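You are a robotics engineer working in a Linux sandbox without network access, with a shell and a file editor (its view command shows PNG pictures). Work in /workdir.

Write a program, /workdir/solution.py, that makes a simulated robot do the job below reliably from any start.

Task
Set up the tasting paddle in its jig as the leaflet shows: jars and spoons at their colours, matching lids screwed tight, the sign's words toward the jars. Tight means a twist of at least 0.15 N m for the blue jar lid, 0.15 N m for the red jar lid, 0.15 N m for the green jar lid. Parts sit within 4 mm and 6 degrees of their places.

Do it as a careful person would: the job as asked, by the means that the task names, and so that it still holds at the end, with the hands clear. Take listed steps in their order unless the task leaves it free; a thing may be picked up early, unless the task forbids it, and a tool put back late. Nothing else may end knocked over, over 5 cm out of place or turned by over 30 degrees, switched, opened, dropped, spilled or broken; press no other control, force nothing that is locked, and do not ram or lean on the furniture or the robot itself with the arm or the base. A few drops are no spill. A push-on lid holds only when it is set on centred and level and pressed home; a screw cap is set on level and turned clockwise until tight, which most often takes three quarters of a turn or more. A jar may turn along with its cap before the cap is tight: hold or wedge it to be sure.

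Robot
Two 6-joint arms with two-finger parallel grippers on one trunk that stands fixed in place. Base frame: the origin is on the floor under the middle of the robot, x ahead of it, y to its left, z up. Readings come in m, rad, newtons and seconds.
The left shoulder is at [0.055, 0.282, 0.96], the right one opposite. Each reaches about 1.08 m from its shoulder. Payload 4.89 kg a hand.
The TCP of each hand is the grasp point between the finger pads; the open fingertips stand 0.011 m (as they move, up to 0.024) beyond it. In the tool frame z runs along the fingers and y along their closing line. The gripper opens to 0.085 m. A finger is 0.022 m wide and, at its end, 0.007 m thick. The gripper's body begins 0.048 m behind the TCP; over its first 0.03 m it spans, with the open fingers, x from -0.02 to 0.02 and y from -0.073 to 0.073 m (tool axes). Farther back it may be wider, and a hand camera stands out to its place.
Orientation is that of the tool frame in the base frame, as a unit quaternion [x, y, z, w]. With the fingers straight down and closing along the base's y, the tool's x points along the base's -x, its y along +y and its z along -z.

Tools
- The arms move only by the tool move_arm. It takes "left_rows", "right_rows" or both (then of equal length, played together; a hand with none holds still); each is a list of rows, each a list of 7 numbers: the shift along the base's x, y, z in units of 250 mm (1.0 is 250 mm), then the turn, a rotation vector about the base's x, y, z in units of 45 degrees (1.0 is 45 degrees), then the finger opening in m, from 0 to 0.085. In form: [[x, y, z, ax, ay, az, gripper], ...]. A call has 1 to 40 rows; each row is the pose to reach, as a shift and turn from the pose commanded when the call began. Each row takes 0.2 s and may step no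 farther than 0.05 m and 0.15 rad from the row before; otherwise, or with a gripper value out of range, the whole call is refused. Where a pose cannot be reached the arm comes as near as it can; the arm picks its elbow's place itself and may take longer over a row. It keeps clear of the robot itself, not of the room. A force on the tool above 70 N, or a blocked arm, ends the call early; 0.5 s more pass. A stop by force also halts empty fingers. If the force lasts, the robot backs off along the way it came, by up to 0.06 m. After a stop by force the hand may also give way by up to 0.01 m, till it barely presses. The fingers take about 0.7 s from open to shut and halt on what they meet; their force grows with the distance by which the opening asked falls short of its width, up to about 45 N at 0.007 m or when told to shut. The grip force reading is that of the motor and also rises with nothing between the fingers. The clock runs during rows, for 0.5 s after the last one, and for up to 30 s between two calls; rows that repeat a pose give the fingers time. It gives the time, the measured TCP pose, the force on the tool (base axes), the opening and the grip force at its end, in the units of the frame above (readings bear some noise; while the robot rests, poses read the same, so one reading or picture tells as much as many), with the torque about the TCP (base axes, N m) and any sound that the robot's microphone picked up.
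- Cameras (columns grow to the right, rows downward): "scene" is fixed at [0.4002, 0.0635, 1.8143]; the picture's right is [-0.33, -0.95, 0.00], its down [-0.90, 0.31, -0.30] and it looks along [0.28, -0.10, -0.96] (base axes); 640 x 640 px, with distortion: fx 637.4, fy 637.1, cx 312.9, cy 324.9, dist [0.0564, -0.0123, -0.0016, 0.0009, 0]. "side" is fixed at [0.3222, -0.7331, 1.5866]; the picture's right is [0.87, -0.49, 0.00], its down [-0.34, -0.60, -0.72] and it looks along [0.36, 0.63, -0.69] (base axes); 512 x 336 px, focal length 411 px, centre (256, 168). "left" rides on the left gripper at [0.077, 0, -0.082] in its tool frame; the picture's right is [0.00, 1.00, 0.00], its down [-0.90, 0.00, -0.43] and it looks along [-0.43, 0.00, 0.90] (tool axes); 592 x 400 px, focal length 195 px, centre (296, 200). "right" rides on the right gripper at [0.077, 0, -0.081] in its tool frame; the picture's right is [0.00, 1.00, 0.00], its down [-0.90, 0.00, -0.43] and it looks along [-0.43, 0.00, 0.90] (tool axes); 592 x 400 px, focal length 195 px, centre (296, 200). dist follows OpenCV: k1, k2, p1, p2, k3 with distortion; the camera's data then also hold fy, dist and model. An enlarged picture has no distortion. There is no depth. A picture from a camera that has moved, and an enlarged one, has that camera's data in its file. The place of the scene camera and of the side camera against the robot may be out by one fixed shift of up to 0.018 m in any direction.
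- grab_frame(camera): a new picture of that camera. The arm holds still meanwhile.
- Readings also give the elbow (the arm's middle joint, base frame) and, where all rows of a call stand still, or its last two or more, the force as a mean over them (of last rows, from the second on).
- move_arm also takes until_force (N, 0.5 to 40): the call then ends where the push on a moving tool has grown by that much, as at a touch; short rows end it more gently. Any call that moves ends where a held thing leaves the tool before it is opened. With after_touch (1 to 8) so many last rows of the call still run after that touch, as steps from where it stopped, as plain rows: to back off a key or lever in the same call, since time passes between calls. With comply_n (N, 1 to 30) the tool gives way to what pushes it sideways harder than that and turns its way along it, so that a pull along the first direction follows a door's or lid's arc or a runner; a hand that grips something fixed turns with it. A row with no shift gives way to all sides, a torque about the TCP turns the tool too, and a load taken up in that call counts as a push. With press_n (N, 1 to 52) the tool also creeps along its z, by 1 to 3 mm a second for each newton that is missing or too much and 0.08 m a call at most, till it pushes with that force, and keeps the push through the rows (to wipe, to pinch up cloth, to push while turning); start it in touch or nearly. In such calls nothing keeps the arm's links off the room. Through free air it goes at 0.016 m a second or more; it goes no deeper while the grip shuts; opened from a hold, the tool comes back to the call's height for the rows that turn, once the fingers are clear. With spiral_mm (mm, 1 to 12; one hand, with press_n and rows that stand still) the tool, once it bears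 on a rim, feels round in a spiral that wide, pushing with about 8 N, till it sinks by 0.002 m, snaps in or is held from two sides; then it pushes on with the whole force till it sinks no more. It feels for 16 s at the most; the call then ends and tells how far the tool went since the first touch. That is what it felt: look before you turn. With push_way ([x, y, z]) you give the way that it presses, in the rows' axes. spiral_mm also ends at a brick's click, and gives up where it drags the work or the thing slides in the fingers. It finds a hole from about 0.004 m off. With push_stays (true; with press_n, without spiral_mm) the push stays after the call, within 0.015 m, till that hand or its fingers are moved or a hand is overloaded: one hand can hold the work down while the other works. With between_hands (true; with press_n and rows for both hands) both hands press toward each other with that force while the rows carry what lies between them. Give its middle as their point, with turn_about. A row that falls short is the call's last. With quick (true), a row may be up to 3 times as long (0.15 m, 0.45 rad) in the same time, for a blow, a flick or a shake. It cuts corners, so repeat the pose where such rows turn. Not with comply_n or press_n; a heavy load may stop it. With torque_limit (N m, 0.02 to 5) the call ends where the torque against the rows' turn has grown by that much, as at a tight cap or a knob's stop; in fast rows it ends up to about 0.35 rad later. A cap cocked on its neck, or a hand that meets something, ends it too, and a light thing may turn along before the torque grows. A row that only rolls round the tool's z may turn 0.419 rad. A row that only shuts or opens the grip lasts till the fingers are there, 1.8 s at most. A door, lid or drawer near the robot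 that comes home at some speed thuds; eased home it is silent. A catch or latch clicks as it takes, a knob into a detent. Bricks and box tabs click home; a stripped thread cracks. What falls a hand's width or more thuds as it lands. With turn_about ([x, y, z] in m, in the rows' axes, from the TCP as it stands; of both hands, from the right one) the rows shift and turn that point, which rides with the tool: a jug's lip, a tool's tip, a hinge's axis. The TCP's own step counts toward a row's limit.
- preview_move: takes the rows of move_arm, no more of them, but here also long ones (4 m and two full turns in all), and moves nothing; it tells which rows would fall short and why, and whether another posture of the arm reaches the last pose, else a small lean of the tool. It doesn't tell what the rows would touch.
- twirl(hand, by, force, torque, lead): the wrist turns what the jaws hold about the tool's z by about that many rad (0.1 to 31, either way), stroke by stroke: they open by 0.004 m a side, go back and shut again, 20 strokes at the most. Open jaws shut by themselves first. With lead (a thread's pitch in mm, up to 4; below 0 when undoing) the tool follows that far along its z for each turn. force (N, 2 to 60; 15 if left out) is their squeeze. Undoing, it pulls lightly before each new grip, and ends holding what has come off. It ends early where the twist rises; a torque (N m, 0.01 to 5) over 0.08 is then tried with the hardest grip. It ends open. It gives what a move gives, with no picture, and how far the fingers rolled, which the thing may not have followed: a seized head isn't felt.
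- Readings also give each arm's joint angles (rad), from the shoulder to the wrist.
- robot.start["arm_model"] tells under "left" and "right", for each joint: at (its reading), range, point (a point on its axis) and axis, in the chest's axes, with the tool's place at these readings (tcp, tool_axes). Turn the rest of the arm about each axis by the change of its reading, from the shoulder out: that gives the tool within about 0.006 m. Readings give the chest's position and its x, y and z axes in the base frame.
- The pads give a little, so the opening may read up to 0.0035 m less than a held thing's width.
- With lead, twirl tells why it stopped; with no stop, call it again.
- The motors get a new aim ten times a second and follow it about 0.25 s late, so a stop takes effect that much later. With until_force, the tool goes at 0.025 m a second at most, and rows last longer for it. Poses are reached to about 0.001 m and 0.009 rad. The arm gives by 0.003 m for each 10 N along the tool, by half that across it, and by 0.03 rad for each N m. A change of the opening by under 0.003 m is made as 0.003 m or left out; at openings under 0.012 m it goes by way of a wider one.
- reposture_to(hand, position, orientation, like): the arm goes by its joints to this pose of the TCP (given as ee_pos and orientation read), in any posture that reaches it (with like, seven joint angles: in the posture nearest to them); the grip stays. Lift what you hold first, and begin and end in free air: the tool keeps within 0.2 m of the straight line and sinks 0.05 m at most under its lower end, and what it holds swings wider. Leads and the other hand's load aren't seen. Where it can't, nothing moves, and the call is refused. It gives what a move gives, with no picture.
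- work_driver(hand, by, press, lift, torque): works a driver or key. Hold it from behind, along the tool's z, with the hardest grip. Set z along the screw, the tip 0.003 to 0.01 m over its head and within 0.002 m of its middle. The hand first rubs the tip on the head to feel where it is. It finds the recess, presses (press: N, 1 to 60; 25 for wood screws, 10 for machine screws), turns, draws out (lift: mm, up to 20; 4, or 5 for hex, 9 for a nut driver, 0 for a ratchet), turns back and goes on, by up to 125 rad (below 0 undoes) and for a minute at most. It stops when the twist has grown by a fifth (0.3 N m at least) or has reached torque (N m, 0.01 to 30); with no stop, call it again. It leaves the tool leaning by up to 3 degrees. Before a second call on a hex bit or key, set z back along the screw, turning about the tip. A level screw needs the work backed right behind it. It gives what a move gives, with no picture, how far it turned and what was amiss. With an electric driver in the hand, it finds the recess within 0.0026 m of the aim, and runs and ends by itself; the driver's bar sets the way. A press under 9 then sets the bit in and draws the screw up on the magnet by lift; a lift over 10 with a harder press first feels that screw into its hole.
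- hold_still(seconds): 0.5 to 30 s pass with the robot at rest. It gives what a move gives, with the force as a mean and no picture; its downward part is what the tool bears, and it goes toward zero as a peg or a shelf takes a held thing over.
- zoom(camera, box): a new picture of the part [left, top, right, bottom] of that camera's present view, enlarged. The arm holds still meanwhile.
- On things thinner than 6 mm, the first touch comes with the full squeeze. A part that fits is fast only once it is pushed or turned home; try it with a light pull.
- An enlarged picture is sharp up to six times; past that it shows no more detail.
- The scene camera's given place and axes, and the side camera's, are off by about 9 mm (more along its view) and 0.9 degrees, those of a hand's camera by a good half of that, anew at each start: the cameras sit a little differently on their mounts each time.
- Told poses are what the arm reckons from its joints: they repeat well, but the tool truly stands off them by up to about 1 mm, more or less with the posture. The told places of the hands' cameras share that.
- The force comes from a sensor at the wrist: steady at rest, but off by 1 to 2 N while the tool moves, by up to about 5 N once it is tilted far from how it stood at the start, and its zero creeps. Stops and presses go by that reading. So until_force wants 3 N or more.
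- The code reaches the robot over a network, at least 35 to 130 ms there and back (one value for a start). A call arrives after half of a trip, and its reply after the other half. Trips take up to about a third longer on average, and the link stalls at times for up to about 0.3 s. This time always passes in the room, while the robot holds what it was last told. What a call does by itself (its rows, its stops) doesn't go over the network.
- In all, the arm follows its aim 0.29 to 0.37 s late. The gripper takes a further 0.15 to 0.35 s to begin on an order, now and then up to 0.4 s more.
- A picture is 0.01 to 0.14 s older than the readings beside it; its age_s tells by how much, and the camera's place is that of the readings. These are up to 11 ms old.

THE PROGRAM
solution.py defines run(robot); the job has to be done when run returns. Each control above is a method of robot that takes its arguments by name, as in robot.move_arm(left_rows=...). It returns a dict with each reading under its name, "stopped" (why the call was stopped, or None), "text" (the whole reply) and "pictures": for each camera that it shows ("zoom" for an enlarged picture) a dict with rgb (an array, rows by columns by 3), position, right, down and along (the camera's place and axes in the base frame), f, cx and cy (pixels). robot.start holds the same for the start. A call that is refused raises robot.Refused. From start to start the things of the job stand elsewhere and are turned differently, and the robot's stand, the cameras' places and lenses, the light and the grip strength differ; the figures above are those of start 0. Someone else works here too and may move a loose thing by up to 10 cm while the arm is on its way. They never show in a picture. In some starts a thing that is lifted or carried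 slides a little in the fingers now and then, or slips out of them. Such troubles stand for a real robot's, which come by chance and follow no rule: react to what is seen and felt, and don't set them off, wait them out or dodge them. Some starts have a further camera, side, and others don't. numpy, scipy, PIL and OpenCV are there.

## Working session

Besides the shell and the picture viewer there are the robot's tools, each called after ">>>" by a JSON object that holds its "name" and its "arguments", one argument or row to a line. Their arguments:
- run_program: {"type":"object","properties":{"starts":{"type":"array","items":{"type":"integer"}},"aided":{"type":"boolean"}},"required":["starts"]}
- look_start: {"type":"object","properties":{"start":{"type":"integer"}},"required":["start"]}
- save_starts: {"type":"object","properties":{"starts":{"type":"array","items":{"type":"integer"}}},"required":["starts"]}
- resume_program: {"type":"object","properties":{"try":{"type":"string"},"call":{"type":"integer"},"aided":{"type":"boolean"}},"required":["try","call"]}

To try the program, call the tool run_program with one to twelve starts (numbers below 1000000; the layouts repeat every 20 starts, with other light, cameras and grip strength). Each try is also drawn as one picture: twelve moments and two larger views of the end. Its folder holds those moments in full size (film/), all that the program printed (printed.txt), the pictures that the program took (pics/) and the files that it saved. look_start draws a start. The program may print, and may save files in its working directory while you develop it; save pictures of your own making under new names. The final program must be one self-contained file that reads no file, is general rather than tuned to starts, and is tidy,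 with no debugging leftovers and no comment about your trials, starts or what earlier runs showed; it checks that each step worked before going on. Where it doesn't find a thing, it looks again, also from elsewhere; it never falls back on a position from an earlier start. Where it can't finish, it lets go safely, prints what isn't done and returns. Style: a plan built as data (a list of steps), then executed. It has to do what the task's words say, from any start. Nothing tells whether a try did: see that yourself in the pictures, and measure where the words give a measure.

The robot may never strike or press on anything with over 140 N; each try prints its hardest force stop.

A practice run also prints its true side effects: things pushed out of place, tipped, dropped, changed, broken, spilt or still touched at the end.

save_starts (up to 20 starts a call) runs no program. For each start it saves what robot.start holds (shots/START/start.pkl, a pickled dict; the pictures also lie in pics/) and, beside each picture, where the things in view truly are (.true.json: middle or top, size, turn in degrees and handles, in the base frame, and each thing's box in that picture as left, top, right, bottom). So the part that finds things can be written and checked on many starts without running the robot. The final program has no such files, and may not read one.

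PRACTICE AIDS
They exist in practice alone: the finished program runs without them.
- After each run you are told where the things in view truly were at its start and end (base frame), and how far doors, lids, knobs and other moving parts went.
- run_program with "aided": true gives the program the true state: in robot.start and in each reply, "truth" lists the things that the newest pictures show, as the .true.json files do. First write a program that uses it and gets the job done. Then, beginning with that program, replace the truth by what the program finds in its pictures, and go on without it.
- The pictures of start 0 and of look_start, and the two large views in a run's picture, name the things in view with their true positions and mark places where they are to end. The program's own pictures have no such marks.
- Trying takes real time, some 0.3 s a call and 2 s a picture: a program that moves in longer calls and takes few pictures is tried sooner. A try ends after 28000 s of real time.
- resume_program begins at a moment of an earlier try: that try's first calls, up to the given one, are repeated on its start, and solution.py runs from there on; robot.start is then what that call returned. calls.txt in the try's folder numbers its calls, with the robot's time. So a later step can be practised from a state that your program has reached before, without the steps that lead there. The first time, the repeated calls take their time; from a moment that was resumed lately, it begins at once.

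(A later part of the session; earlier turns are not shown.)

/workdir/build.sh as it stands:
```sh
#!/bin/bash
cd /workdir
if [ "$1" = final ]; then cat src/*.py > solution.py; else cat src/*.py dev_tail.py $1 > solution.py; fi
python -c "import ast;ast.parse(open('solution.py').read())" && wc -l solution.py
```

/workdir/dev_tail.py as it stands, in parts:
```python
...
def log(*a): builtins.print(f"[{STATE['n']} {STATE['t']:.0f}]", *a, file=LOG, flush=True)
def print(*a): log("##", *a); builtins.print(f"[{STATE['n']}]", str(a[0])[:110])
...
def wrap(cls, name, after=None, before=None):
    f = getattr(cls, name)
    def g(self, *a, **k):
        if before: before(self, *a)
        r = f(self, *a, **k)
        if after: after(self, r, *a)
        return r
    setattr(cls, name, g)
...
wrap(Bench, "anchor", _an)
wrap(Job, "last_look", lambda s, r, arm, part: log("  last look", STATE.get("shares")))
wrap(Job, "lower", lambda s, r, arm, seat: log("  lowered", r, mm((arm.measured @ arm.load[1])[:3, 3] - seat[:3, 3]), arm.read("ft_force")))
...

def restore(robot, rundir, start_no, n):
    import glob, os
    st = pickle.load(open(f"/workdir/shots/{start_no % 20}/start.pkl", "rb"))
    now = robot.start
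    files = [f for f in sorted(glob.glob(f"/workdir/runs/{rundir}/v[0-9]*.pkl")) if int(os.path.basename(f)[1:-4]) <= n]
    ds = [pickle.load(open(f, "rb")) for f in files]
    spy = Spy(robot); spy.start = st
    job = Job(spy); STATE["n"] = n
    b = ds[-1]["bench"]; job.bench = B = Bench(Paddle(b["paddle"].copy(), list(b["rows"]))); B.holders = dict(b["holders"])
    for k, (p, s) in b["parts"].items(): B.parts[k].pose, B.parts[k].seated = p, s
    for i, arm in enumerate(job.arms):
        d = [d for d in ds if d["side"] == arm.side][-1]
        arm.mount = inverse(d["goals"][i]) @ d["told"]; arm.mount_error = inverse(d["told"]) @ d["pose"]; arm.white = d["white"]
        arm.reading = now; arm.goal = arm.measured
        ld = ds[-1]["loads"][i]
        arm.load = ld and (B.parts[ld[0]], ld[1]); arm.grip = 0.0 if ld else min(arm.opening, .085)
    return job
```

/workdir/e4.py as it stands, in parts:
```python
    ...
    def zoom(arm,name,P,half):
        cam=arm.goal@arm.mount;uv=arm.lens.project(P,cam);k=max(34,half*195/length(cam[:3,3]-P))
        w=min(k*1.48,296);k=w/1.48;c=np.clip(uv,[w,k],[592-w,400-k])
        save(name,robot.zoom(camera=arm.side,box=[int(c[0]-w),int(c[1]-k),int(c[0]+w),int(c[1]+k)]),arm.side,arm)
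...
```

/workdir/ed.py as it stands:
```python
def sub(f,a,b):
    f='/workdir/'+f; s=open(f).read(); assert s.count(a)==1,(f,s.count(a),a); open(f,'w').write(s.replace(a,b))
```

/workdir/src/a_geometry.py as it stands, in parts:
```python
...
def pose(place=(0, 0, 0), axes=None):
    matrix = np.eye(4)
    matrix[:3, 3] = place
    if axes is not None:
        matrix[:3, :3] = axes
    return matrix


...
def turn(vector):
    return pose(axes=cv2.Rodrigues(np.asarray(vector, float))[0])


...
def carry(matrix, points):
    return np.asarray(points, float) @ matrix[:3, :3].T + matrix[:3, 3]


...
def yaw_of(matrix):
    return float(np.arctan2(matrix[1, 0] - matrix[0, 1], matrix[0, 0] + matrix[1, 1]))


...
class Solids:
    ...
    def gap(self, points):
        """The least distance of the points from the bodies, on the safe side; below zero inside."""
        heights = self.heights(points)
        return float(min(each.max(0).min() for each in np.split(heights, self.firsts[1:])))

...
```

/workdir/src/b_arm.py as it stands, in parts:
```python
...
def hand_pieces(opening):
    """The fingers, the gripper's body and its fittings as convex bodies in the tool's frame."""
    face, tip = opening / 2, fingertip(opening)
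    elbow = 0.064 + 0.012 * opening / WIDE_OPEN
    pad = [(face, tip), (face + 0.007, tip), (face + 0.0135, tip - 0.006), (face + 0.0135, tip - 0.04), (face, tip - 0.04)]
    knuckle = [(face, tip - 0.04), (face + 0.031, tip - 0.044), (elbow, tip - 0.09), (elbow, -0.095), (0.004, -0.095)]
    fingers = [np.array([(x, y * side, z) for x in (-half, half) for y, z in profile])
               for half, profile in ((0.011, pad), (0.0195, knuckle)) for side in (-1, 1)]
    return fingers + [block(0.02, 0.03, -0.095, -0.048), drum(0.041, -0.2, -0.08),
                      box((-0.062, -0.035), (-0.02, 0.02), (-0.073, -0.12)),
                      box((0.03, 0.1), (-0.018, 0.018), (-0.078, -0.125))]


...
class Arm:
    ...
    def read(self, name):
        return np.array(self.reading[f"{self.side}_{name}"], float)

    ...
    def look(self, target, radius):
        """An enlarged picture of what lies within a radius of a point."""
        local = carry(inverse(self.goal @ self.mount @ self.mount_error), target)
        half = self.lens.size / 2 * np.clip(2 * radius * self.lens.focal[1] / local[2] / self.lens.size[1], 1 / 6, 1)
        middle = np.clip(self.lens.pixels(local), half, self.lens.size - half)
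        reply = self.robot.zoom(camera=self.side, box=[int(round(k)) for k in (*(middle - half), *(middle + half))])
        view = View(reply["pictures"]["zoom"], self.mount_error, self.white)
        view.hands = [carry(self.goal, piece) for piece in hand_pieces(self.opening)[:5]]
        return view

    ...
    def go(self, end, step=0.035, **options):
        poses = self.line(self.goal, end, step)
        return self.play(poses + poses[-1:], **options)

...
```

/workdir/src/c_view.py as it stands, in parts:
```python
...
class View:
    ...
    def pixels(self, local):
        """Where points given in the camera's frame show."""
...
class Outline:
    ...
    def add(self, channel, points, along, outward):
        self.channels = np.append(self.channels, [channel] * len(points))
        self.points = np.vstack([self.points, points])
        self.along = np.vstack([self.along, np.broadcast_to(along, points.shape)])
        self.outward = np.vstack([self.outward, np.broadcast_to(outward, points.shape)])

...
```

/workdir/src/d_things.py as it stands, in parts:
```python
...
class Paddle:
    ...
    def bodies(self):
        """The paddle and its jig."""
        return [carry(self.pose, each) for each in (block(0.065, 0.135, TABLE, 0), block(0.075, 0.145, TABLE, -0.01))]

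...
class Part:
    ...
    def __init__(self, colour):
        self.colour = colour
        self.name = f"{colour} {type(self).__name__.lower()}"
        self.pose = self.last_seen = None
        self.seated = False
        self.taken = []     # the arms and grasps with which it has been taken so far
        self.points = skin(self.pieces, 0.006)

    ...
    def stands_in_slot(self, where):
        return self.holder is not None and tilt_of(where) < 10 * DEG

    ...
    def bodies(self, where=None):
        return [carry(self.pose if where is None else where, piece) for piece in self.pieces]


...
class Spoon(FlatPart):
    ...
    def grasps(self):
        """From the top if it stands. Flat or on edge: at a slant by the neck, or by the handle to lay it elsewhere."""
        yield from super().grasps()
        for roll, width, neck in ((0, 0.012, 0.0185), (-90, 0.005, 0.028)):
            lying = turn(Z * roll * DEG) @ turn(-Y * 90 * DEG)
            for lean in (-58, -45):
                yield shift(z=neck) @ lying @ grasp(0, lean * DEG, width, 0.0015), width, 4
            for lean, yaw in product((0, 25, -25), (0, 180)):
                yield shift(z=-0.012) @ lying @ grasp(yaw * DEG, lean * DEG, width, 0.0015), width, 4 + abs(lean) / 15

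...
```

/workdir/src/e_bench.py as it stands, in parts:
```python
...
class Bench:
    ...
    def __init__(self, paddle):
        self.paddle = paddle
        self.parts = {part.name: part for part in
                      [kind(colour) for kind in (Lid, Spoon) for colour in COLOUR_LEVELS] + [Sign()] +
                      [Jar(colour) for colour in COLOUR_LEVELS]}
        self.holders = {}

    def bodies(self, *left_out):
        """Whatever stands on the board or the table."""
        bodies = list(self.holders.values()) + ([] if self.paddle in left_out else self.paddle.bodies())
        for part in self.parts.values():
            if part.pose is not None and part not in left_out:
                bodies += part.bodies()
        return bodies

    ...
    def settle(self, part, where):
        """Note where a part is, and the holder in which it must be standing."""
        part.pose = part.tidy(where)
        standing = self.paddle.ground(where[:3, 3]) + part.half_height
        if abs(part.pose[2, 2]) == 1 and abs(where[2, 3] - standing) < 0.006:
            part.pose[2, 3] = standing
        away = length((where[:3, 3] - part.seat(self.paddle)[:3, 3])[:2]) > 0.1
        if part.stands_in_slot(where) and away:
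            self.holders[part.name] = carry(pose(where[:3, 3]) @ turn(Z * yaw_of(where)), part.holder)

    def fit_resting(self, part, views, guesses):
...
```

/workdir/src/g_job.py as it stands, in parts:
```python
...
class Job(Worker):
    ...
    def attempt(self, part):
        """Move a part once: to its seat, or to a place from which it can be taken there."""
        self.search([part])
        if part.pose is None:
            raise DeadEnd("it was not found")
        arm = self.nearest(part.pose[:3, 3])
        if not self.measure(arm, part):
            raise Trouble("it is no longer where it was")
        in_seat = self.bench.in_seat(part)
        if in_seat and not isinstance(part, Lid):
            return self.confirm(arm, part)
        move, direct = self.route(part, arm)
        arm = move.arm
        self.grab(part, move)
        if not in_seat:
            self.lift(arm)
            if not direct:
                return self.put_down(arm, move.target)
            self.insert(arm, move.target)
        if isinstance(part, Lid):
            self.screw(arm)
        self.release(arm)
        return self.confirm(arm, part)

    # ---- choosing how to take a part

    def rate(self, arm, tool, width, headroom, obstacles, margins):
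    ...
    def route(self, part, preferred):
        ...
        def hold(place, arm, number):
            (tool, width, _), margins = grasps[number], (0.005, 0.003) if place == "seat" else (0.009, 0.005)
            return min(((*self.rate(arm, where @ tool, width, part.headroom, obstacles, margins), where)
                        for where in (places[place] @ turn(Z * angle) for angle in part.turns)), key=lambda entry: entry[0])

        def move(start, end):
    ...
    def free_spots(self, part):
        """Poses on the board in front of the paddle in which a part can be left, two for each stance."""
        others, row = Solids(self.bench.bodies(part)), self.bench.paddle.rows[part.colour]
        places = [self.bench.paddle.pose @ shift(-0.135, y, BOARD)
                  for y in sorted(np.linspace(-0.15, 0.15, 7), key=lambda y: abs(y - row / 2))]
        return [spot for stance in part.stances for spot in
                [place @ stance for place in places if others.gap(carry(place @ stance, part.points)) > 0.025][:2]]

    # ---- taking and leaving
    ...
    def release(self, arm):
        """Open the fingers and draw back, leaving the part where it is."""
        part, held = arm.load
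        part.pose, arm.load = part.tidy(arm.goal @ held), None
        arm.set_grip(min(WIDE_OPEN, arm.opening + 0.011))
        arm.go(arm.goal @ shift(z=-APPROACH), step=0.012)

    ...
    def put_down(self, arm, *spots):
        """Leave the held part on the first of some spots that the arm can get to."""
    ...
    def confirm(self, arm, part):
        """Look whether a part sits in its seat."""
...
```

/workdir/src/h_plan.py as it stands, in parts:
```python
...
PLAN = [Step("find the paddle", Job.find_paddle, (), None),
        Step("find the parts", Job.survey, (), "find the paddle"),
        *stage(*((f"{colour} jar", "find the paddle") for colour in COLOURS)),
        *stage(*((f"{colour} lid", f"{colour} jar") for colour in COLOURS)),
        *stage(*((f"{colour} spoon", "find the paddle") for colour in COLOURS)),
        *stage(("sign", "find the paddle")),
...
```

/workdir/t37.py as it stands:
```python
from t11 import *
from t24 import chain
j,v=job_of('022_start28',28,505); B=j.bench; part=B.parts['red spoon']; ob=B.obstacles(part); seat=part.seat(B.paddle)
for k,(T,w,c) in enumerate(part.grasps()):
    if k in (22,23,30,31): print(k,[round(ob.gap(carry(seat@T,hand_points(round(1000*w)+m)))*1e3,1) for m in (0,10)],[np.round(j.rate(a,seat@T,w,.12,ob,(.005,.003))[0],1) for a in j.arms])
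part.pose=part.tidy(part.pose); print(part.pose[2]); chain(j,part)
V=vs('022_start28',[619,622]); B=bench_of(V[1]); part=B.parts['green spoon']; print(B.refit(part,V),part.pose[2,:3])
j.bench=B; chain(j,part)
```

>>> {"name": "resume_program", "arguments": {
  "try": "018_start28",
  "call": 340,
  "aided": true
}}

```text
start 28: the program ran to its end; ended at 1274 s after 286 calls; force stops 0; side effects: none; picture: runs/023_start28/film.png
truly, at the start (base frame, m): blue sample jar middle [0.556, 0.286, 0.773], turned 179.0 degrees; blue tasting spoon middle [0.713, -0.245, 0.798], turned -90.0 degrees; red sample jar middle [0.569, 0.403, 0.773], turned 32.0 degrees; red tasting spoon middle [0.713, -0.125, 0.798], turned -90.0 degrees; green sample jar middle [0.464, 0.267, 0.77], turned 177.0 degrees; green tasting spoon middle [0.713, -0.185, 0.798], turned -90.0 degrees; tasting sign middle [0.733, 0.335, 0.8], turned -90.0 degrees; blue jar lid middle [0.504, -0.126, 0.755], turned -85.0 degrees; red jar lid middle [0.636, -0.316, 0.747], turned -65.0 degrees; green jar lid middle [0.62, -0.135, 0.755], turned -90.0 degrees; walnut paddle middle [0.66, 0.075, 0.761], turned -90.0 degrees; tasting board middle [0.625, 0.075, 0.752], turned -90.0 degrees
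truly, at the end (base frame, m): blue sample jar middle [0.643, 0.155, 0.783], turned 174.0 degrees; blue tasting spoon middle [0.677, 0.12, 0.807], turned -90.0 degrees; red sample jar middle [0.643, 0.077, 0.783], turned -28.0 degrees; red tasting spoon middle [0.677, 0.043, 0.807], turned 90.0 degrees; green sample jar middle [0.643, -0.001, 0.783], turned 129.0 degrees; green tasting spoon middle [0.527, 0.025, 0.751], turned -1.0 degrees; tasting sign middle [0.732, 0.336, 0.8], turned -90.0 degrees; blue jar lid middle [0.643, 0.155, 0.805], turned -144.0 degrees; red jar lid middle [0.643, 0.077, 0.805], turned -49.0 degrees; green jar lid middle [0.643, -0.001, 0.805], turned -143.0 degrees; orange t-shirt middle [0.615, -0.628, 0.768], its own corners (two of the hem, then the upper outer ends) [[0.617, -0.584, 0.742], [0.605, -0.654, 0.741], [0.681, -0.605, 0.751], [0.645, -0.554, 0.741]], the middle of its top edge [0.649, -0.572, 0.754], 19% lying open
[397] blue spoon: the right arm was stopped on its way: the held thing left the tool (chaos)
[453] red spoon: the fingers did not close on it
[469] red spoon: the fingers did not close on it
[547] green spoon: the right arm was stopped on its way: stopped in row 5 (right hand): the held thing left the tool
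[592] green spoon: the fingers did not close on it
[608] green spoon: the fingers did not close on it
[624] green spoon: the fingers did not close on it
[624] NOT DONE
```

```bash
cd /workdir; grep -v anchor runs/023_start28/log.txt | cut -c1-200 | tail -75
```

```text
[367 736] route green spoon right no 1 lean 0 pick yaw -90 place yaw -90 open 0.024 direct
[371 743]   last look [0.84]
[377 763] LAY green spoon True
[385 777]   at blue spoon [ 0.713 -0.244  0.798] err [-0.1 -0.5  1.1] tilt 2.1/3
[385 777] route blue spoon right no 1 lean 0 pick yaw -89 place yaw -90 open 0.024 direct
[389 784]   last look [0.81]
[394 792] CHAOS drop blue spoon [ 0.7118 -0.2445  0.8883]
[397 797] ## blue spoon: the right arm was stopped on its way: the held thing left the tool (chaos)
[406 814]   at blue spoon [ 0.711 -0.244  0.799] err [-1.1 -0.2  1.8] tilt 2.5/4
[406 814]   at red spoon [ 0.618 -0.187  0.751] err [ 0.7 -0.8  0.2] tilt 90.4/90
[412 824]   at blue spoon [ 0.712 -0.245  0.798] err [-0.2 -0.6  1.1] tilt 4.0/4
[412 824] route blue spoon right no 0 lean 0 pick yaw 91 place yaw 90 open 0.024 direct
[416 833]   last look [1.]
[423 852]   witness left [0.4046 0.1205 1.0522] 0
[425 852]   held blue spoon shift [ 0.4 -0.7 -1.4] rot [-0.1  0.6  0.1] [0.678 0.119 0.839] err [ 0.2 -0.5  1.5] tilt 0.7/0 [0.94 0.6 ]
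[429 862]   ! move_arm {'until_force': 5} stopped in row 18 (right hand): the force on the tool changed by as much as  
[429 862]   lowered True [ 0.3 -0.2  1.5] [-0.2 -0.8  1.8]
[437 874]     follow [ 0.3  0.4 -1.5] [0.83] [0.6596 0.0749 0.7746]
[437 874] confirm blue spoon [0.1 0.2 0.8] 0.1 [1.   0.94] [0.678 0.119 0.809] err [ 0.6 -0.9  1.8] tilt 0.1/0
[443 883]   at red spoon [ 0.618 -0.186  0.75 ] err [ 1.  -0.5 -0.8] tilt 88.9/90
[443 883] route red spoon right no 22 lean 32 pick yaw -80 place yaw 0 open 0.03 direct
[447 892]   last look [0.97]
[449 898]   ! move_arm {'until_force': 4} stopped in row 9 (right hand): the force on the tool changed by as much as   
[453 905] ## red spoon: the fingers did not close on it
[460 919]   at red spoon [ 0.618 -0.187  0.751] err [ 0.8 -0.9 -0.5] tilt 89.0/90
[460 919] route red spoon right no 23 lean 45 pick yaw -81 place yaw 0 open 0.03 direct
[463 926]   last look [0.93]
[465 932]   ! move_arm {'until_force': 4} stopped in row 10 (right hand): the force on the tool changed by as much as  
[469 938] ## red spoon: the fingers did not close on it
[476 952]   at red spoon [ 0.618 -0.187  0.75 ] err [ 1.  -0.8 -0.9] tilt 89.0/90
[476 952] route red spoon right no 22 lean 32 pick yaw -81 place yaw 0 open 0.03 direct
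[479 960]   last look [0.97]
[481 966]   ! move_arm {'until_force': 4} stopped in row 9 (right hand): the force on the tool changed by as much as   
[489 988]   witness left [0.5598 0.2485 1.0835] -60
[491 988]   held red spoon shift [-2.2 -1.3 -1.5] rot [-0.5 -0.9  0. ] [0.679 0.04  0.84 ] err [ 0.9 -1.3  1.5] tilt 1.0/1 [1. 1.]
[495 999]   ! move_arm {'until_force': 5} stopped in row 18 (right hand): the force on the tool changed by as much as  
[495 999]   lowered True [ 0.1 -0.1  0.9] [ 1.  -0.3  2.4]
[503 1010]     follow [-0.2  1.2 -1. ] [0.99] [0.6596 0.0749 0.7746]
[503 1010] confirm red spoon [-0.4  0.4  0.9] 0.1 [0.94 0.98] [0.677 0.041 0.809] err [ 0.3 -1.7  2. ] tilt 0.1/0
[509 1018]   at green spoon [ 0.498 -0.062  0.752] err [ 0.5 -0.8  0.6] tilt 89.9/90
[515 1028]   at green spoon [ 0.497 -0.062  0.75 ] err [-0.2 -1.4 -0.9] tilt 90.0/90
[515 1028] route green spoon right no 25 lean 90 pick yaw 28 place yaw -90 open 0.03 relay [0.5248 0.0244 0.7516] [-0.  1.  0.]
[519 1037]   last look [0.88]
[521 1043]   ! move_arm {'until_force': 4} stopped in row 10 (right hand): the force on the tool changed by as much as  
[527 1058]   ! move_arm {'until_force': 5} stopped in row 18 (right hand): the force on the tool changed by as much as  
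[527 1058]   lowered True [ 0.  -0.  -1.6] [ 0.5 -0.6  1.9]
[535 1074]   at green spoon [0.525 0.024 0.75 ] err [ 0.2  0.1 -0.8] tilt 89.3/90
[535 1074] route green spoon right no 22 lean 32 pick yaw 91 place yaw 0 open 0.03 direct
[540 1087]   last look [0.95]
[542 1093]   ! move_arm {'until_force': 4} stopped in row 9 (right hand): the force on the tool changed by as much as   
[547 1100]   ! move_arm {} stopped in row 5 (right hand): the held thing left the tool; the commanded   
[547 1100] ## green spoon: the right arm was stopped on its way: stopped in row 5 (right hand): the held thing left the tool; the commanded pose is now the measured one
[556 1116]   at green spoon [0.554 0.023 0.751] err [0.8 0.1 0.2] tilt 89.5/90
[562 1126]   at green spoon [0.553 0.023 0.75 ] err [ 0.1 -0.3 -0.5] tilt 89.3/90
[562 1126] route green spoon right no 24 lean 90 pick yaw 70 place yaw -90 open 0.03 relay [0.5248 0.0244 0.7516] [ 0. -1.  0.]
[566 1137]   last look [0.94]
[574 1161]   ! move_arm {'until_force': 5} stopped in row 19 (right hand): the force on the tool changed by as much as  
[574 1161]   lowered True [ 0.8  0.2 -1.3] [ 0.6 -0.2  1.3]
[582 1177]   at green spoon [0.526 0.024 0.75 ] err [ 0.8 -1.1 -0.9] tilt 89.1/90
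[582 1177] route green spoon right no 23 lean 45 pick yaw -90 place yaw 0 open 0.03 direct
[586 1186]   last look [0.95]
[588 1192]   ! move_arm {'until_force': 4} stopped in row 10 (right hand): the force on the tool changed by as much as  
[592 1198] ## green spoon: the fingers did not close on it
[599 1212]   at green spoon [0.526 0.024 0.75 ] err [ 0.9 -1.1 -0.8] tilt 89.2/90
[599 1212] route green spoon right no 22 lean 32 pick yaw -90 place yaw 0 open 0.03 direct
[602 1220]   last look [0.93]
[604 1226]   ! move_arm {'until_force': 4} stopped in row 10 (right hand): the force on the tool changed by as much as  
[608 1233] ## green spoon: the fingers did not close on it
[615 1247]   at green spoon [0.527 0.024 0.75 ] err [ 0.4 -1.3 -0.9] tilt 89.1/90
[615 1247] route green spoon right no 23 lean 45 pick yaw -92 place yaw 0 open 0.03 direct
[618 1255]   last look [0.95]
[620 1261]   ! move_arm {'until_force': 4} stopped in row 9 (right hand): the force on the tool changed by as much as   
[624 1267] ## green spoon: the fingers did not close on it
[624 1267] ## NOT DONE green spoon the fingers did not close on it
[626 1274] real 740 cpu 37
```

```bash
cd /workdir; ls runs/023_start28 | grep -v '^v[0-9]' ; sed -n '1,3p' runs/023_start28/calls.txt | cut -c1-250; grep -nE '^ *(451|467|483|544|590|606|622)\b' runs/023_start28/calls.txt | cut -c1-250
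```

```text
calls.txt
film
film.png
log.txt
pics
printed.txt
solution.py
1 0.1 s preview_move
2 2.4 s move_arm
3 2.4 s preview_move
451:451 900.9 s move_arm
467:467 934.8 s move_arm
483:483 968.8 s move_arm
544:544 1095.7 s move_arm
590:590 1194.7 s move_arm
606:606 1229.1 s move_arm
622:622 1263.4 s move_arm
```

```bash
cd /workdir; python - <<'E'
from ed import sub
sub('src/d_things.py','((0, 0.012, 0.0185), (-90, 0.005, 0.028))','((0, 0.012, 0.008), (-90, 0.005, 0.028))')
sub('src/d_things.py','''        self.pose = self.last_seen = None
''','''        self.pose = self.last_seen = None
        self.slot = None    # its pose when upright in its holder
''')
sub('src/e_bench.py','''            self.holders[part.name] = carry(pose(where[:3, 3]) @ turn(Z * yaw_of(where)), part.holder)
''','''            foot = carry(where, part.holder.mean(0))
            part.slot = pose((*foot[:2], where[2, 3])) @ turn(Z * yaw_of(where))
''')
sub('src/e_bench.py','''        self.holders = {}

''','''
''')
sub('src/e_bench.py','''        bodies = list(self.holders.values()) + ([] if self.paddle in left_out else self.paddle.bodies())
        for part in self.parts.values():
''','''        bodies = [] if self.paddle in left_out else self.paddle.bodies()
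        for part in self.parts.values():
            if part.slot is not None:
                bodies.append(carry(part.slot, part.holder))
''')
sub('src/g_job.py','''        """Poses on the board in front of the paddle in which a part can be left, two for each stance."""''','''        """Poses in which a part can be left: in its holder, and two for each stance on the board before the paddle."""''')
sub('src/g_job.py','''        return [spot for stance in part.stances for spot in
                [place @ stance for place in places if others.gap(carry(place @ stance, part.points)) > 0.025][:2]]
''','''        spots = [] if part.slot is None else [part.slot]
        for stance in part.stances:
            spots += [place @ stance for place in places if others.gap(carry(place @ stance, part.points)) > 0.025][:2]
        return spots
''')
sub('src/g_job.py','''            if not direct:
                return self.put_down(arm, move.target)
''','''            if not (direct or part.stands_in_slot(move.target)):
                return self.put_down(arm, move.target)
''')
sub('src/g_job.py','''        self.release(arm)
        return self.confirm(arm, part)

    # ---- choosing''','''        self.release(arm)
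        if direct:
            self.confirm(arm, part)

    # ---- choosing''')
sub('src/g_job.py','(0.005, 0.003) if place == "seat" else (0.009, 0.005)','(0.005,) if place == "seat" else (0.009, 0.005)')
E
grep -n "holders" *.py src/*.py | grep -v "^solution" | cut -c1-220
```

```text
dev_tail.py:46:             bench=b and dict(paddle=b.paddle.pose, rows=b.paddle.rows, holders=dict(b.holders), parts={n: (p.pose, p.seated) for n, p in b.parts.items()}))
dev_tail.py:98:    b = ds[-1]["bench"]; job.bench = B = Bench(Paddle(b["paddle"].copy(), list(b["rows"]))); B.holders = dict(b["holders"])
dv.py:24:    b=v.bench;B=Bench(Paddle(b['paddle'].copy(),list(b['rows'])));B.holders=dict(b['holders'])
t15.py:11:        B.holders={}
```

```bash
cd /workdir; python - <<'E'
from ed import sub
H='''def slots_from(B, holders):
    for n, body in holders.items():
        p = B.parts[n]; a = p.holder - p.holder.mean(0); b = body - body.mean(0)
        R = Rotation.align_vectors(b, a)[0].as_matrix(); p.slot = pose(body.mean(0) - R @ p.holder.mean(0), R)
'''
sub('dev_tail.py','holders=dict(b.holders)','holders={n: carry(p.slot, p.holder) for n, p in b.parts.items() if p.slot is not None}')
sub('dev_tail.py','B.holders = dict(b["holders"])','slots_from(B, b["holders"])')
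sub('dev_tail.py','def restore(',H+'def restore(')
sub('dv.py',"B.holders=dict(b['holders'])","slots_from(B,b['holders'])")
open('dv.py','a').write('\n'+H)
sub('dev_tail.py','wrap(Job, "last_look"','wrap(Arm, "close_on", lambda s, r, w: r or log("  closed on", s.opening))\nwrap(Job, "last_look"')
E
cat dv.py | head -30; python t37.py;  ./build.sh x2.py
```

```text
import os; os.environ["OMP_NUM_THREADS"]=os.environ["OPENBLAS_NUM_THREADS"]="1"
import glob,pickle,os,sys
from PIL import Image
exec(''.join(open(f).read() for f in sorted(glob.glob('/workdir/src/*.py'))))
np.set_printoptions(precision=4,suppress=True,linewidth=200)
from vis import sheet,pk
def draw(view,outline,T,col=(255,255,0),im=None,r=1):
    im=view.rgb.copy() if im is None else im
    if len(outline.points)==0: return im
    p=carry(T,outline.points)
    for u,ok in zip(view.project(p),view.sees(p)):
        if abs(u).max()<3000: cv2.circle(im,(int(round(u[0]*8)),int(round(u[1]*8))),r*8,col if ok else (255,0,255),-1,cv2.LINE_AA,3)
    return im
def rectv(view,T,xs,ys,res):
    A,B=np.meshgrid(np.arange(xs[1],xs[0],-res)-res/2,np.arange(ys[1],ys[0],-res)-res/2,indexing='ij')
    uv=view.project(carry(T,np.stack([A,B,0*A],-1))).astype(np.float32)
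    return cv2.remap(view.rgb,uv,None,cv2.INTER_CUBIC),view.frames(uv)
DS=['008_start0','008_start7','009_start2','009_start4','009_start12','009_start19']
cv2.setNumThreads(1)
def loadv(path):
    d=pickle.load(open(path,'rb'));v=View.__new__(View);v.__dict__.update(d);v.maps={};v.screen=None
    v.rgb=cv2.imdecode(np.frombuffer(d['png'],np.uint8),1)[...,::-1].copy();return v
def bench_of(v):
    b=v.bench;B=Bench(Paddle(b['paddle'].copy(),list(b['rows'])));slots_from(B,b['holders'])
    for n,(p,s) in b['parts'].items(): B.parts[n].pose,B.parts[n].seated=p,s
    return B
def vs(run,ns): return [loadv(f'/workdir/runs/{run}/v{n:03d}.pkl') for n in ns]
def vlist(run): return sorted(int(os.path.basename(f)[1:-4]) for f in glob.glob(f'/workdir/runs/{run}/v[0-9]*.pkl'))
def vsheet(run,ns,out='/workdir/tmp/a.png',cols=4,scale=.64):
    ims=[]
22 [-4.0, -4.6] [np.float64(inf), np.float64(inf)]
23 [-3.6, -5.5] [np.float64(inf), np.float64(inf)]
30 [10.9, 10.8] [np.float64(0.5), np.float64(inf)]
31 [10.1, 10.0] [np.float64(0.5), np.float64(inf)]
[-1.      0.0005  0.      0.7508]
    right 23 4.8 pick -83 45 place 0 45 [ 0.713 -0.125  0.798] [0. 0. 1.] False 2.4 s
    right 0 0.9 pick 90 0 place 90 0 [0.678 0.041 0.808] [0. 0. 1.] True 0.2 s
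True [-1.      0.0001 -0.    ]
    right 25 5.2 pick 30 0 place -90 0 [ 0.525 -0.026  0.752] [-0.  1.  0.] False 2.0 s
    right 23 4.5 pick 90 45 place 0 45 [ 0.713 -0.184  0.798] [0. 0. 1.] False 2.2 s
    right 1 0.9 pick -90 0 place -90 0 [ 0.678 -0.037  0.808] [0. 0. 1.] True 0.4 s
1769 solution.py
```

>>> {"name": "resume_program", "arguments": {
  "try": "018_start28",
  "call": 340,
  "aided": true
}}

```text
start 28: the program ran to its end; ended at 1459 s after 364 calls; force stops 0; side effects: none; picture: runs/024_start28/film.png
truly, at the start (base frame, m): blue sample jar middle [0.556, 0.286, 0.773], turned 179.0 degrees; blue tasting spoon middle [0.713, -0.245, 0.798], turned -90.0 degrees; red sample jar middle [0.569, 0.403, 0.773], turned 32.0 degrees; red tasting spoon middle [0.713, -0.125, 0.798], turned -90.0 degrees; green sample jar middle [0.464, 0.267, 0.77], turned 177.0 degrees; green tasting spoon middle [0.713, -0.185, 0.798], turned -90.0 degrees; tasting sign middle [0.733, 0.335, 0.8], turned -90.0 degrees; blue jar lid middle [0.504, -0.126, 0.755], turned -85.0 degrees; red jar lid middle [0.636, -0.316, 0.747], turned -65.0 degrees; green jar lid middle [0.62, -0.135, 0.755], turned -90.0 degrees; walnut paddle middle [0.66, 0.075, 0.761], turned -90.0 degrees; tasting board middle [0.625, 0.075, 0.752], turned -90.0 degrees
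truly, at the end (base frame, m): blue sample jar middle [0.643, 0.155, 0.783], turned 174.0 degrees; blue tasting spoon middle [0.675, 0.121, 0.807], turned -90.0 degrees; red sample jar middle [0.643, 0.077, 0.783], turned -28.0 degrees; red tasting spoon middle [0.678, 0.042, 0.807], turned 90.0 degrees; green sample jar middle [0.643, -0.001, 0.783], turned 129.0 degrees; green tasting spoon middle [0.677, -0.036, 0.807], turned -90.0 degrees; tasting sign middle [0.732, 0.336, 0.8], turned -90.0 degrees; blue jar lid middle [0.643, 0.155, 0.805], turned -144.0 degrees; red jar lid middle [0.643, 0.077, 0.805], turned -49.0 degrees; green jar lid middle [0.643, -0.001, 0.805], turned -143.0 degrees; orange t-shirt middle [0.615, -0.628, 0.768], its own corners (two of the hem, then the upper outer ends) [[0.617, -0.584, 0.742], [0.605, -0.654, 0.741], [0.681, -0.605, 0.751], [0.645, -0.554, 0.741]], the middle of its top edge [0.649, -0.572, 0.754], 19% lying open
[397] blue spoon: the right arm was stopped on its way: the held thing left the tool (chaos)
[490] blue spoon: it did not go into its seat
[548] red spoon: the right arm was stopped on its way: stopped in row 20 (right hand): the held thing left the tool;
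```

```bash
cd /workdir; grep -v anchor runs/024_start28/log.txt | cut -c1-190 | tail -n +10
```

```text
[385 776] route blue spoon right no 1 lean 0 pick yaw -89 place yaw -90 open 0.024 direct
[389 783]   last look [0.81]
[394 792] CHAOS drop blue spoon [ 0.7118 -0.2443  0.8883]
[397 796] ## blue spoon: the right arm was stopped on its way: the held thing left the tool (chaos)
[406 813]   at blue spoon [ 0.776 -0.28   0.751] err [ 1.4 -0.5 -0.3] tilt 99.9/100
[406 813]   at red spoon [ 0.617 -0.187  0.751] err [ 0.1 -1.7  0.2] tilt 90.8/90
[412 824]   at blue spoon [ 0.776 -0.279  0.75 ] err [ 0.6 -0.4 -1.4] tilt 99.5/100
[412 824] route blue spoon right no 26 lean 115 pick yaw -39 place yaw -90 open 0.03 relay [0.5244 0.1244 0.7516] [ 0. -1.  0.]
[416 830]   last look [0.65]
[418 836]   ! move_arm {'until_force': 4} stopped in row 10 (right hand): the force on the tool changed by as much as  
[424 853]   ! move_arm {'until_force': 5} stopped in row 19 (right hand): the force on the tool changed by as much as  
[424 853]   lowered True [ 0.2  0.6 -2.2] [-0.5 -0.8  1.7]
[434 872]   at blue spoon [0.523 0.125 0.752] err [-1.3 -0.3  0.9] tilt 89.6/90
[434 872] route blue spoon left no 22 lean 32 pick yaw -91 place yaw 1 open 0.03 relay [ 0.7145 -0.2445  0.798 ] [0. 0. 1.]
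[439 886]   last look [0.91]
[449 912]   witness right [ 0.3875 -0.3326  1.0885] 15
[451 912]   held blue spoon shift [-4.3  0.3  4.3] rot [ 0.  -0.5  0. ] [ 0.72  -0.244  0.827] err [ 3.4 -0.   0.6] tilt 0.5/1 [0.78 0.64]
[454 914]   held blue spoon shift [-0.3  0.4 -0.1] rot [ 0.   2.1 -0. ] [ 0.715 -0.244  0.828] err [ 3.7 -0.1  1.3] tilt 2.1/0 [0.75 0.65]
[458 922]   ! move_arm {'until_force': 5} stopped in row 11 (left hand): the force on the tool changed by as much as   
[459 925]   ! move_arm {'press_n': 7, 'push_way': [0, 0, -1]}   
[460 942]   ! move_arm {'press_n': 7, 'push_way': [0, 0, -1], 'spiral_mm': 3}   ['the left tool went since the first touch: [-0.0022, -0.001, -0.0041]']
[460 942]   lowered False [-2.1 -0.9 13.1] [ 1.9 -0.8  6.8]
[465 949]   witness right [ 0.3875 -0.3326  1.0885] 15
[467 949]   held blue spoon shift [-1.6 -0.7 -2.9] rot [-0.4 -3.3  0.1] [ 0.714 -0.245  0.831] err [ 3.2 -0.2  0.3] tilt 3.3/3 [0.72 0.66]
[470 950]   held blue spoon shift [-0.   0.2  0.4] rot [-0.5 -0.1  0.1] [ 0.715 -0.244  0.828] err [ 3.7 -0.2  0.7] tilt 0.5/0 [0.8  0.66]
[474 959]   ! move_arm {'until_force': 5} stopped in row 12 (left hand): the force on the tool changed by as much as   
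[475 961]   ! move_arm {'press_n': 7, 'push_way': [0, 0, -1]}   
[476 978]   ! move_arm {'press_n': 7, 'push_way': [0, 0, -1], 'spiral_mm': 3}   ['the left tool went since the first touch: [-0.0016, -0.0012, -0.004]']
[476 978]   lowered False [-1.  -2.6 11.7] [2.6 0.2 4.7]
[481 985]   witness right [ 0.3875 -0.3326  1.0885] 15
[483 985]   held blue spoon shift [-2.4  0.6 -3.5] rot [-0.5 -1.   0.1] [ 0.715 -0.244  0.832] err [3.7 0.2 1.3] tilt 1.2/2 [0.71 0.55]
[487 993]   ! move_arm {'until_force': 5} stopped in row 11 (left hand): the force on the tool changed by as much as   
[488 996]   ! move_arm {'press_n': 7, 'push_way': [0, 0, -1]}   
[489 1012]   ! move_arm {'press_n': 7, 'push_way': [0, 0, -1], 'spiral_mm': 3}   ['the left tool went since the first touch: [0.0018, 0.0002, -0.0041]']
[489 1012]   lowered False [ 1.9 -0.3 11.8] [ 0.9 -0.1  5. ]
[490 1014] ## blue spoon: it did not go into its seat
[494 1020]   ! move_arm {'until_force': 5} stopped in row 13 (left hand): the force on the tool changed by as much as   
[495 1022]   ! move_arm {'press_n': 7, 'push_way': [0, 0, -1]}   
[496 1039]   ! move_arm {'press_n': 7, 'push_way': [0, 0, -1], 'spiral_mm': 3}   ['the left tool went since the first touch: [-0.0011, 0.0001, -0.0042]']
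[496 1039]   lowered True [-0.6 -0.4  7.3] [ 1.3 -0.3  5. ]
[506 1058]   at blue spoon [ 0.71  -0.246  0.814] err [ 0.3 -0.4  1.4] tilt 0.2/0
[506 1058] route blue spoon right no 0 lean 0 pick yaw 93 place yaw 90 open 0.024 direct
[510 1068]   last look [0.91]
[517 1086]   witness left [0.4046 0.1205 1.0522] 0
[519 1086]   held blue spoon shift [ 0.5 -0.9 -1. ] rot [0.4 1.1 0.1] [0.678 0.118 0.839] err [ 0.4 -0.6  2.1] tilt 1.2/1 [0.9  0.72]
[523 1096]   ! move_arm {'until_force': 5} stopped in row 17 (right hand): the force on the tool changed by as much as  
[523 1096]   lowered True [ 0.6 -0.3  1.2] [ 0.4 -0.6  1.4]
[531 1108]     follow [ 0.5  0.4 -1.7] [0.83] [0.6596 0.0749 0.7746]
[531 1108] confirm blue spoon [-1.8  0.7  0.7] 2.8 [0.94 0.92] [0.676 0.12  0.809] err [ 0.7 -1.3  1.8] tilt 2.8/3
[537 1117]   at red spoon [ 0.617 -0.186  0.75 ] err [ 0.  -1.2 -0.7] tilt 89.3/90
[537 1117] route red spoon right no 23 lean 45 pick yaw -82 place yaw 0 open 0.03 relay [ 0.715  -0.1245  0.7976] [0. 0. 1.]
[541 1128]   last look [0.97]
[543 1134]   ! move_arm {'until_force': 4} stopped in row 10 (right hand): the force on the tool changed by as much as  
[548 1144]   ! move_arm {} stopped in row 20 (right hand): the held thing left the tool; the commanded  
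[548 1144] ## red spoon: the right arm was stopped on its way: stopped in row 20 (right hand): the held thing left the tool; the commanded pose is now the measured one
[557 1160]   at red spoon [ 0.644 -0.18   0.752] err [ 1.5 -1.   0.6] tilt 89.5/90
[563 1171]   at red spoon [ 0.644 -0.181  0.75 ] err [ 1.4 -1.5 -0.9] tilt 89.1/90
[563 1171] route red spoon right no 23 lean 45 pick yaw -56 place yaw 0 open 0.03 relay [ 0.715  -0.1245  0.7976] [0. 0. 1.]
[567 1181]   last look [0.98]
[569 1187]   ! move_arm {'until_force': 4} stopped in row 10 (right hand): the force on the tool changed by as much as  
[576 1206]   witness left [0.5232 0.0695 1.0417] -45
[578 1206]   held red spoon shift [ 0.4 -1.7 -0.6] rot [ 0.4 -2.8 -0.3] [ 0.714 -0.126  0.828] err [-0.7 -1.2  2.7] tilt 2.8/1 [1.   0.91]
[582 1215]   ! move_arm {'until_force': 5} stopped in row 10 (right hand): the force on the tool changed by as much as  
[583 1217]   ! move_arm {'press_n': 7, 'push_way': [0, 0, -1]}   
[583 1217]   lowered True [ 0.4 -0.3  8.3] [ 1.  -0.2  1.5]
[591 1228]   at red spoon [ 0.719 -0.124  0.798] err [ 1.  -0.2  0.6] tilt 4.4/5
[591 1228] route red spoon right no 1 lean 0 pick yaw -90 place yaw -90 open 0.024 direct
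[595 1234]   last look [0.88]
[602 1250]   witness left [0.4049 0.0425 1.0522] 0
[604 1250]   held red spoon shift [-2.4  0.7  1.6] rot [ 0.   0.3 -0. ] [0.678 0.039 0.836] err [ 0.5 -1.4  1.5] tilt 0.3/0 [0.98 0.9 ]
[608 1261]   ! move_arm {'until_force': 5} stopped in row 17 (right hand): the force on the tool changed by as much as  
[608 1261]   lowered True [0.6 0.8 0.3] [ 0.7 -0.6  0.5]
[616 1276]     follow [ 0.1  1.  -0.9] [0.98] [0.6596 0.0749 0.7746]
[616 1276] confirm red spoon [0.3 0.  0.9] 0.1 [0.94 0.97] [0.678 0.041 0.809] err [ 0.1 -1.   1.9] tilt 0.1/0
[622 1285]   at green spoon [ 0.493 -0.066  0.751] err [ 0.4 -0.6  1.2] tilt 90.0/90
[628 1294]   at green spoon [ 0.492 -0.066  0.75 ] err [-0.8 -1.3  0.3] tilt 90.3/90
[628 1294] route green spoon right no 25 lean 90 pick yaw 28 place yaw -90 open 0.03 relay [0.5248 0.0244 0.7516] [-0.  1.  0.]
[632 1304]   last look [0.9]
[634 1310]   ! move_arm {'until_force': 4} stopped in row 10 (right hand): the force on the tool changed by as much as  
[640 1325]   ! move_arm {'until_force': 5} stopped in row 17 (right hand): the force on the tool changed by as much as  
[640 1325]   lowered True [-0.2  0.1  1.6] [ 0.1 -0.4 -0.4]
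[648 1341]   at green spoon [0.525 0.023 0.75 ] err [ 0.1 -0.  -1.1] tilt 88.7/90
[648 1341] route green spoon right no 23 lean 45 pick yaw 91 place yaw 0 open 0.03 relay [ 0.7148 -0.1844  0.7979] [0. 0. 1.]
[653 1355]   last look [0.95]
[655 1361]   ! move_arm {'until_force': 4} stopped in row 10 (right hand): the force on the tool changed by as much as  
[663 1382]   witness left [0.523  0.0097 1.042 ] -45
[665 1382]   held green spoon shift [-0.5 -0.8 -3.7] rot [-0.1 -1.6 -0.1] [ 0.713 -0.185  0.831] err [-1.5 -0.2  2.8] tilt 1.6/0 [1.   0.47]
[669 1393]   ! move_arm {'until_force': 5} stopped in row 18 (right hand): the force on the tool changed by as much as  
[669 1393]   lowered True [-0.2  0.   2.6] [1.  0.5 2. ]
[677 1404]   at green spoon [ 0.717 -0.184  0.798] err [ 0.5 -0.2  0.7] tilt 2.1/2
[677 1404] route green spoon right no 1 lean 0 pick yaw -90 place yaw -90 open 0.024 direct
[681 1410]   last look [0.81]
[688 1427]   witness left [ 0.4052 -0.0355  1.0522] 0
[690 1427]   held green spoon shift [-1.4  1.3 -1.3] rot [-0.2  0.3 -0. ] [ 0.679 -0.038  0.839] err [ 1.4 -1.4  1.4] tilt 0.4/0 [1.   0.63]
[694 1438]   ! move_arm {'until_force': 5} stopped in row 18 (right hand): the force on the tool changed by as much as  
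[694 1438]   lowered True [ 0.6 -0.1  0.5] [ 0.2 -0.1  0.5]
[702 1453]     follow [ 0.   0.9 -1.5] [0.99] [0.6596 0.0749 0.7746]
[702 1453] confirm green spoon [-0.1 -0.   0.8] 0.2 [1.   0.94] [ 0.678 -0.037  0.809] err [ 1.  -1.1  1.9] tilt 0.2/0
[704 1459] real 1178 cpu 52
```

```bash
cd /workdir; awk 'length>120 {print FILENAME":"FNR": "length}' src/*.py; python -m pyflakes --version 2>/dev/null; python -m flake8 --version 2>/dev/null; cat src/*.py > tmp/all.py; python - <<'E'
import re,ast
s=open('/workdir/tmp/all.py').read()
names=set()
for n in ast.walk(ast.parse(s)):
    if isinstance(n,(ast.FunctionDef,ast.ClassDef)): names.add(n.name)
    if isinstance(n,ast.Name) and isinstance(n.ctx,ast.Store): names.add(n.id)
    if isinstance(n,ast.Attribute) and isinstance(n.ctx,ast.Store): names.add(n.attr)
    if isinstance(n,ast.arg): names.add(n.arg)
    if isinstance(n,ast.alias): names.add(n.asname or n.name)
print([k for k in names if len(re.findall(r'\b'+re.escape(k)+r'\b',s))<2])
E
```

```text
src/b_arm.py:18: 123
src/b_arm.py:108: 121
src/b_arm.py:166: 123
src/c_view.py:156: 130
src/c_view.py:206: 129
src/d_things.py:41: 121
src/d_things.py:53: 125
src/d_things.py:255: 121
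src/d_things.py:271: 129
src/e_bench.py:93: 122
src/e_bench.py:150: 122
src/f_moves.py:11: 124
src/f_moves.py:54: 126
src/g_job.py:111: 124
src/g_job.py:279: 130
[]
```

```bash
cd /workdir; python - <<'E'
from ed import sub
s=open('src/a_geometry.py').read()
doc='''"""Set up the tasting paddle: jars, lids, spoons and sign, in the leaflet's order.

The paddle is found by its coloured labels and serves to calibrate both hand cameras. Loose parts are found by
fitting their outlines to pairs of pictures. Each part is taken with a grasp that suits both its place and its
seat, measured in the fingers against the paddle, lowered by touch and looked at again once it is let go. A part
that is moved or dropped is looked for and taken anew. A lid is tightened while the hand wedges its jar against
the recess, until the wrist feels enough twist. PLAN, at the end, lists the steps.
"""
'''
open('src/a_geometry.py','w').write(doc+s)
sub('src/b_arm.py','''    pad = [(face, tip), (face + 0.007, tip), (face + 0.0135, tip - 0.006), (face + 0.0135, tip - 0.04), (face, tip - 0.04)]
''','''    back = face + 0.0135
    pad = [(face, tip), (face + 0.007, tip), (back, tip - 0.006), (back, tip - 0.04), (face, tip - 0.04)]
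''')
sub('src/b_arm.py','''        half = self.lens.size / 2 * np.clip(2 * radius * self.lens.focal[1] / local[2] / self.lens.size[1], 1 / 6, 1)
        middle = np.clip(self.lens.pixels(local), half, self.lens.size - half)
        reply = self.robot.zoom(camera=self.side, box=[int(round(k)) for k in (*(middle - half), *(middle + half))])
''','''        half = self.lens.size / 2 * np.clip(2 * radius * self.lens.focal[1] / local[2] / self.lens.size[1], 1 / 6, 1)
        middle = np.clip(self.lens.pixels(local), half, self.lens.size - half)
        reply = self.robot.zoom(camera=self.side, box=[int(round(k)) for k in (*(middle - half), *(middle + half))])
''')
E
for l in b_arm.py:109 b_arm.py:167 c_view.py:156 c_view.py:206 d_things.py:41 d_things.py:53 d_things.py:255 d_things.py:271 e_bench.py:93 e_bench.py:150 f_moves.py:11 f_moves.py:54 g_job.py:111 g_job.py:279; do sed -n "${l#*:}p" src/${l%:*}; done
```

```text
        """The tool pose in which the camera looks at a point, at a slant from above, with the fingers out of the way."""
        return [pose(start[:3, 3] + way * t) @ turn(Z * (yaws[0] + (yaws[1] - yaws[0]) * t)) @ turn(between * t) @ leans[0]
        inside, outside = (view.sample(channel, (spots + way)[channels == channel][:, None] + moves) for way in (-across, across))
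    met = [(np.abs(miss) < np.maximum(0.0006, m["scales"])) & (m["weights"] > 0.25) for miss, m in zip(misses(numbers), matches)]
        spots = view.project(carry(self.pose, box(np.linspace(-0.15, -0.09, 5), np.linspace(-0.15, 0.15, 15), (BOARD,))))
        for out, half, run in ((X, 0.065, Y * 0.115), (-X, 0.065, Y * 0.115), (Y, 0.135, X * 0.045), (-Y, 0.135, X * 0.045)):
        """Of the two alike poses of a fallen spoon, the one with its -x or its y up; what lies nearly flat lies flat."""
        for out, half, run in ((X, 0.0025, Y * 0.006), (-X, 0.0025, Y * 0.006), (Y, 0.006, X * 0.0025), (-Y, 0.006, X * 0.0025)):
            return max((best, quality), (where, float(np.mean(shares))), key=lambda fit: self.evidence(part, views, *fit))
                                               (part.bodies() if part.colour == colour and part.pose is not None else [])]
            (-0.08, 0.42, 40), (-0.08, -0.42, -40), (0.03, 0.12, 0), (0.03, -0.12, 0), (-0.1, 0.25, 80), (-0.1, -0.25, -80)]
                if all(arm.solve(each, 0.2) is not None for each in on_the_way) and self.is_clear(corners, points, obstacles):
                        for where in (places[place] @ turn(Z * angle) for angle in part.turns)), key=lambda entry: entry[0])
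        fits = [fit_pose(part, views, guess, (0.004, 0.002, 0.004, 0.015, 0.06, 0.01), REACHES, pose(guess[:3, 3], frame[:3, :3]))
```

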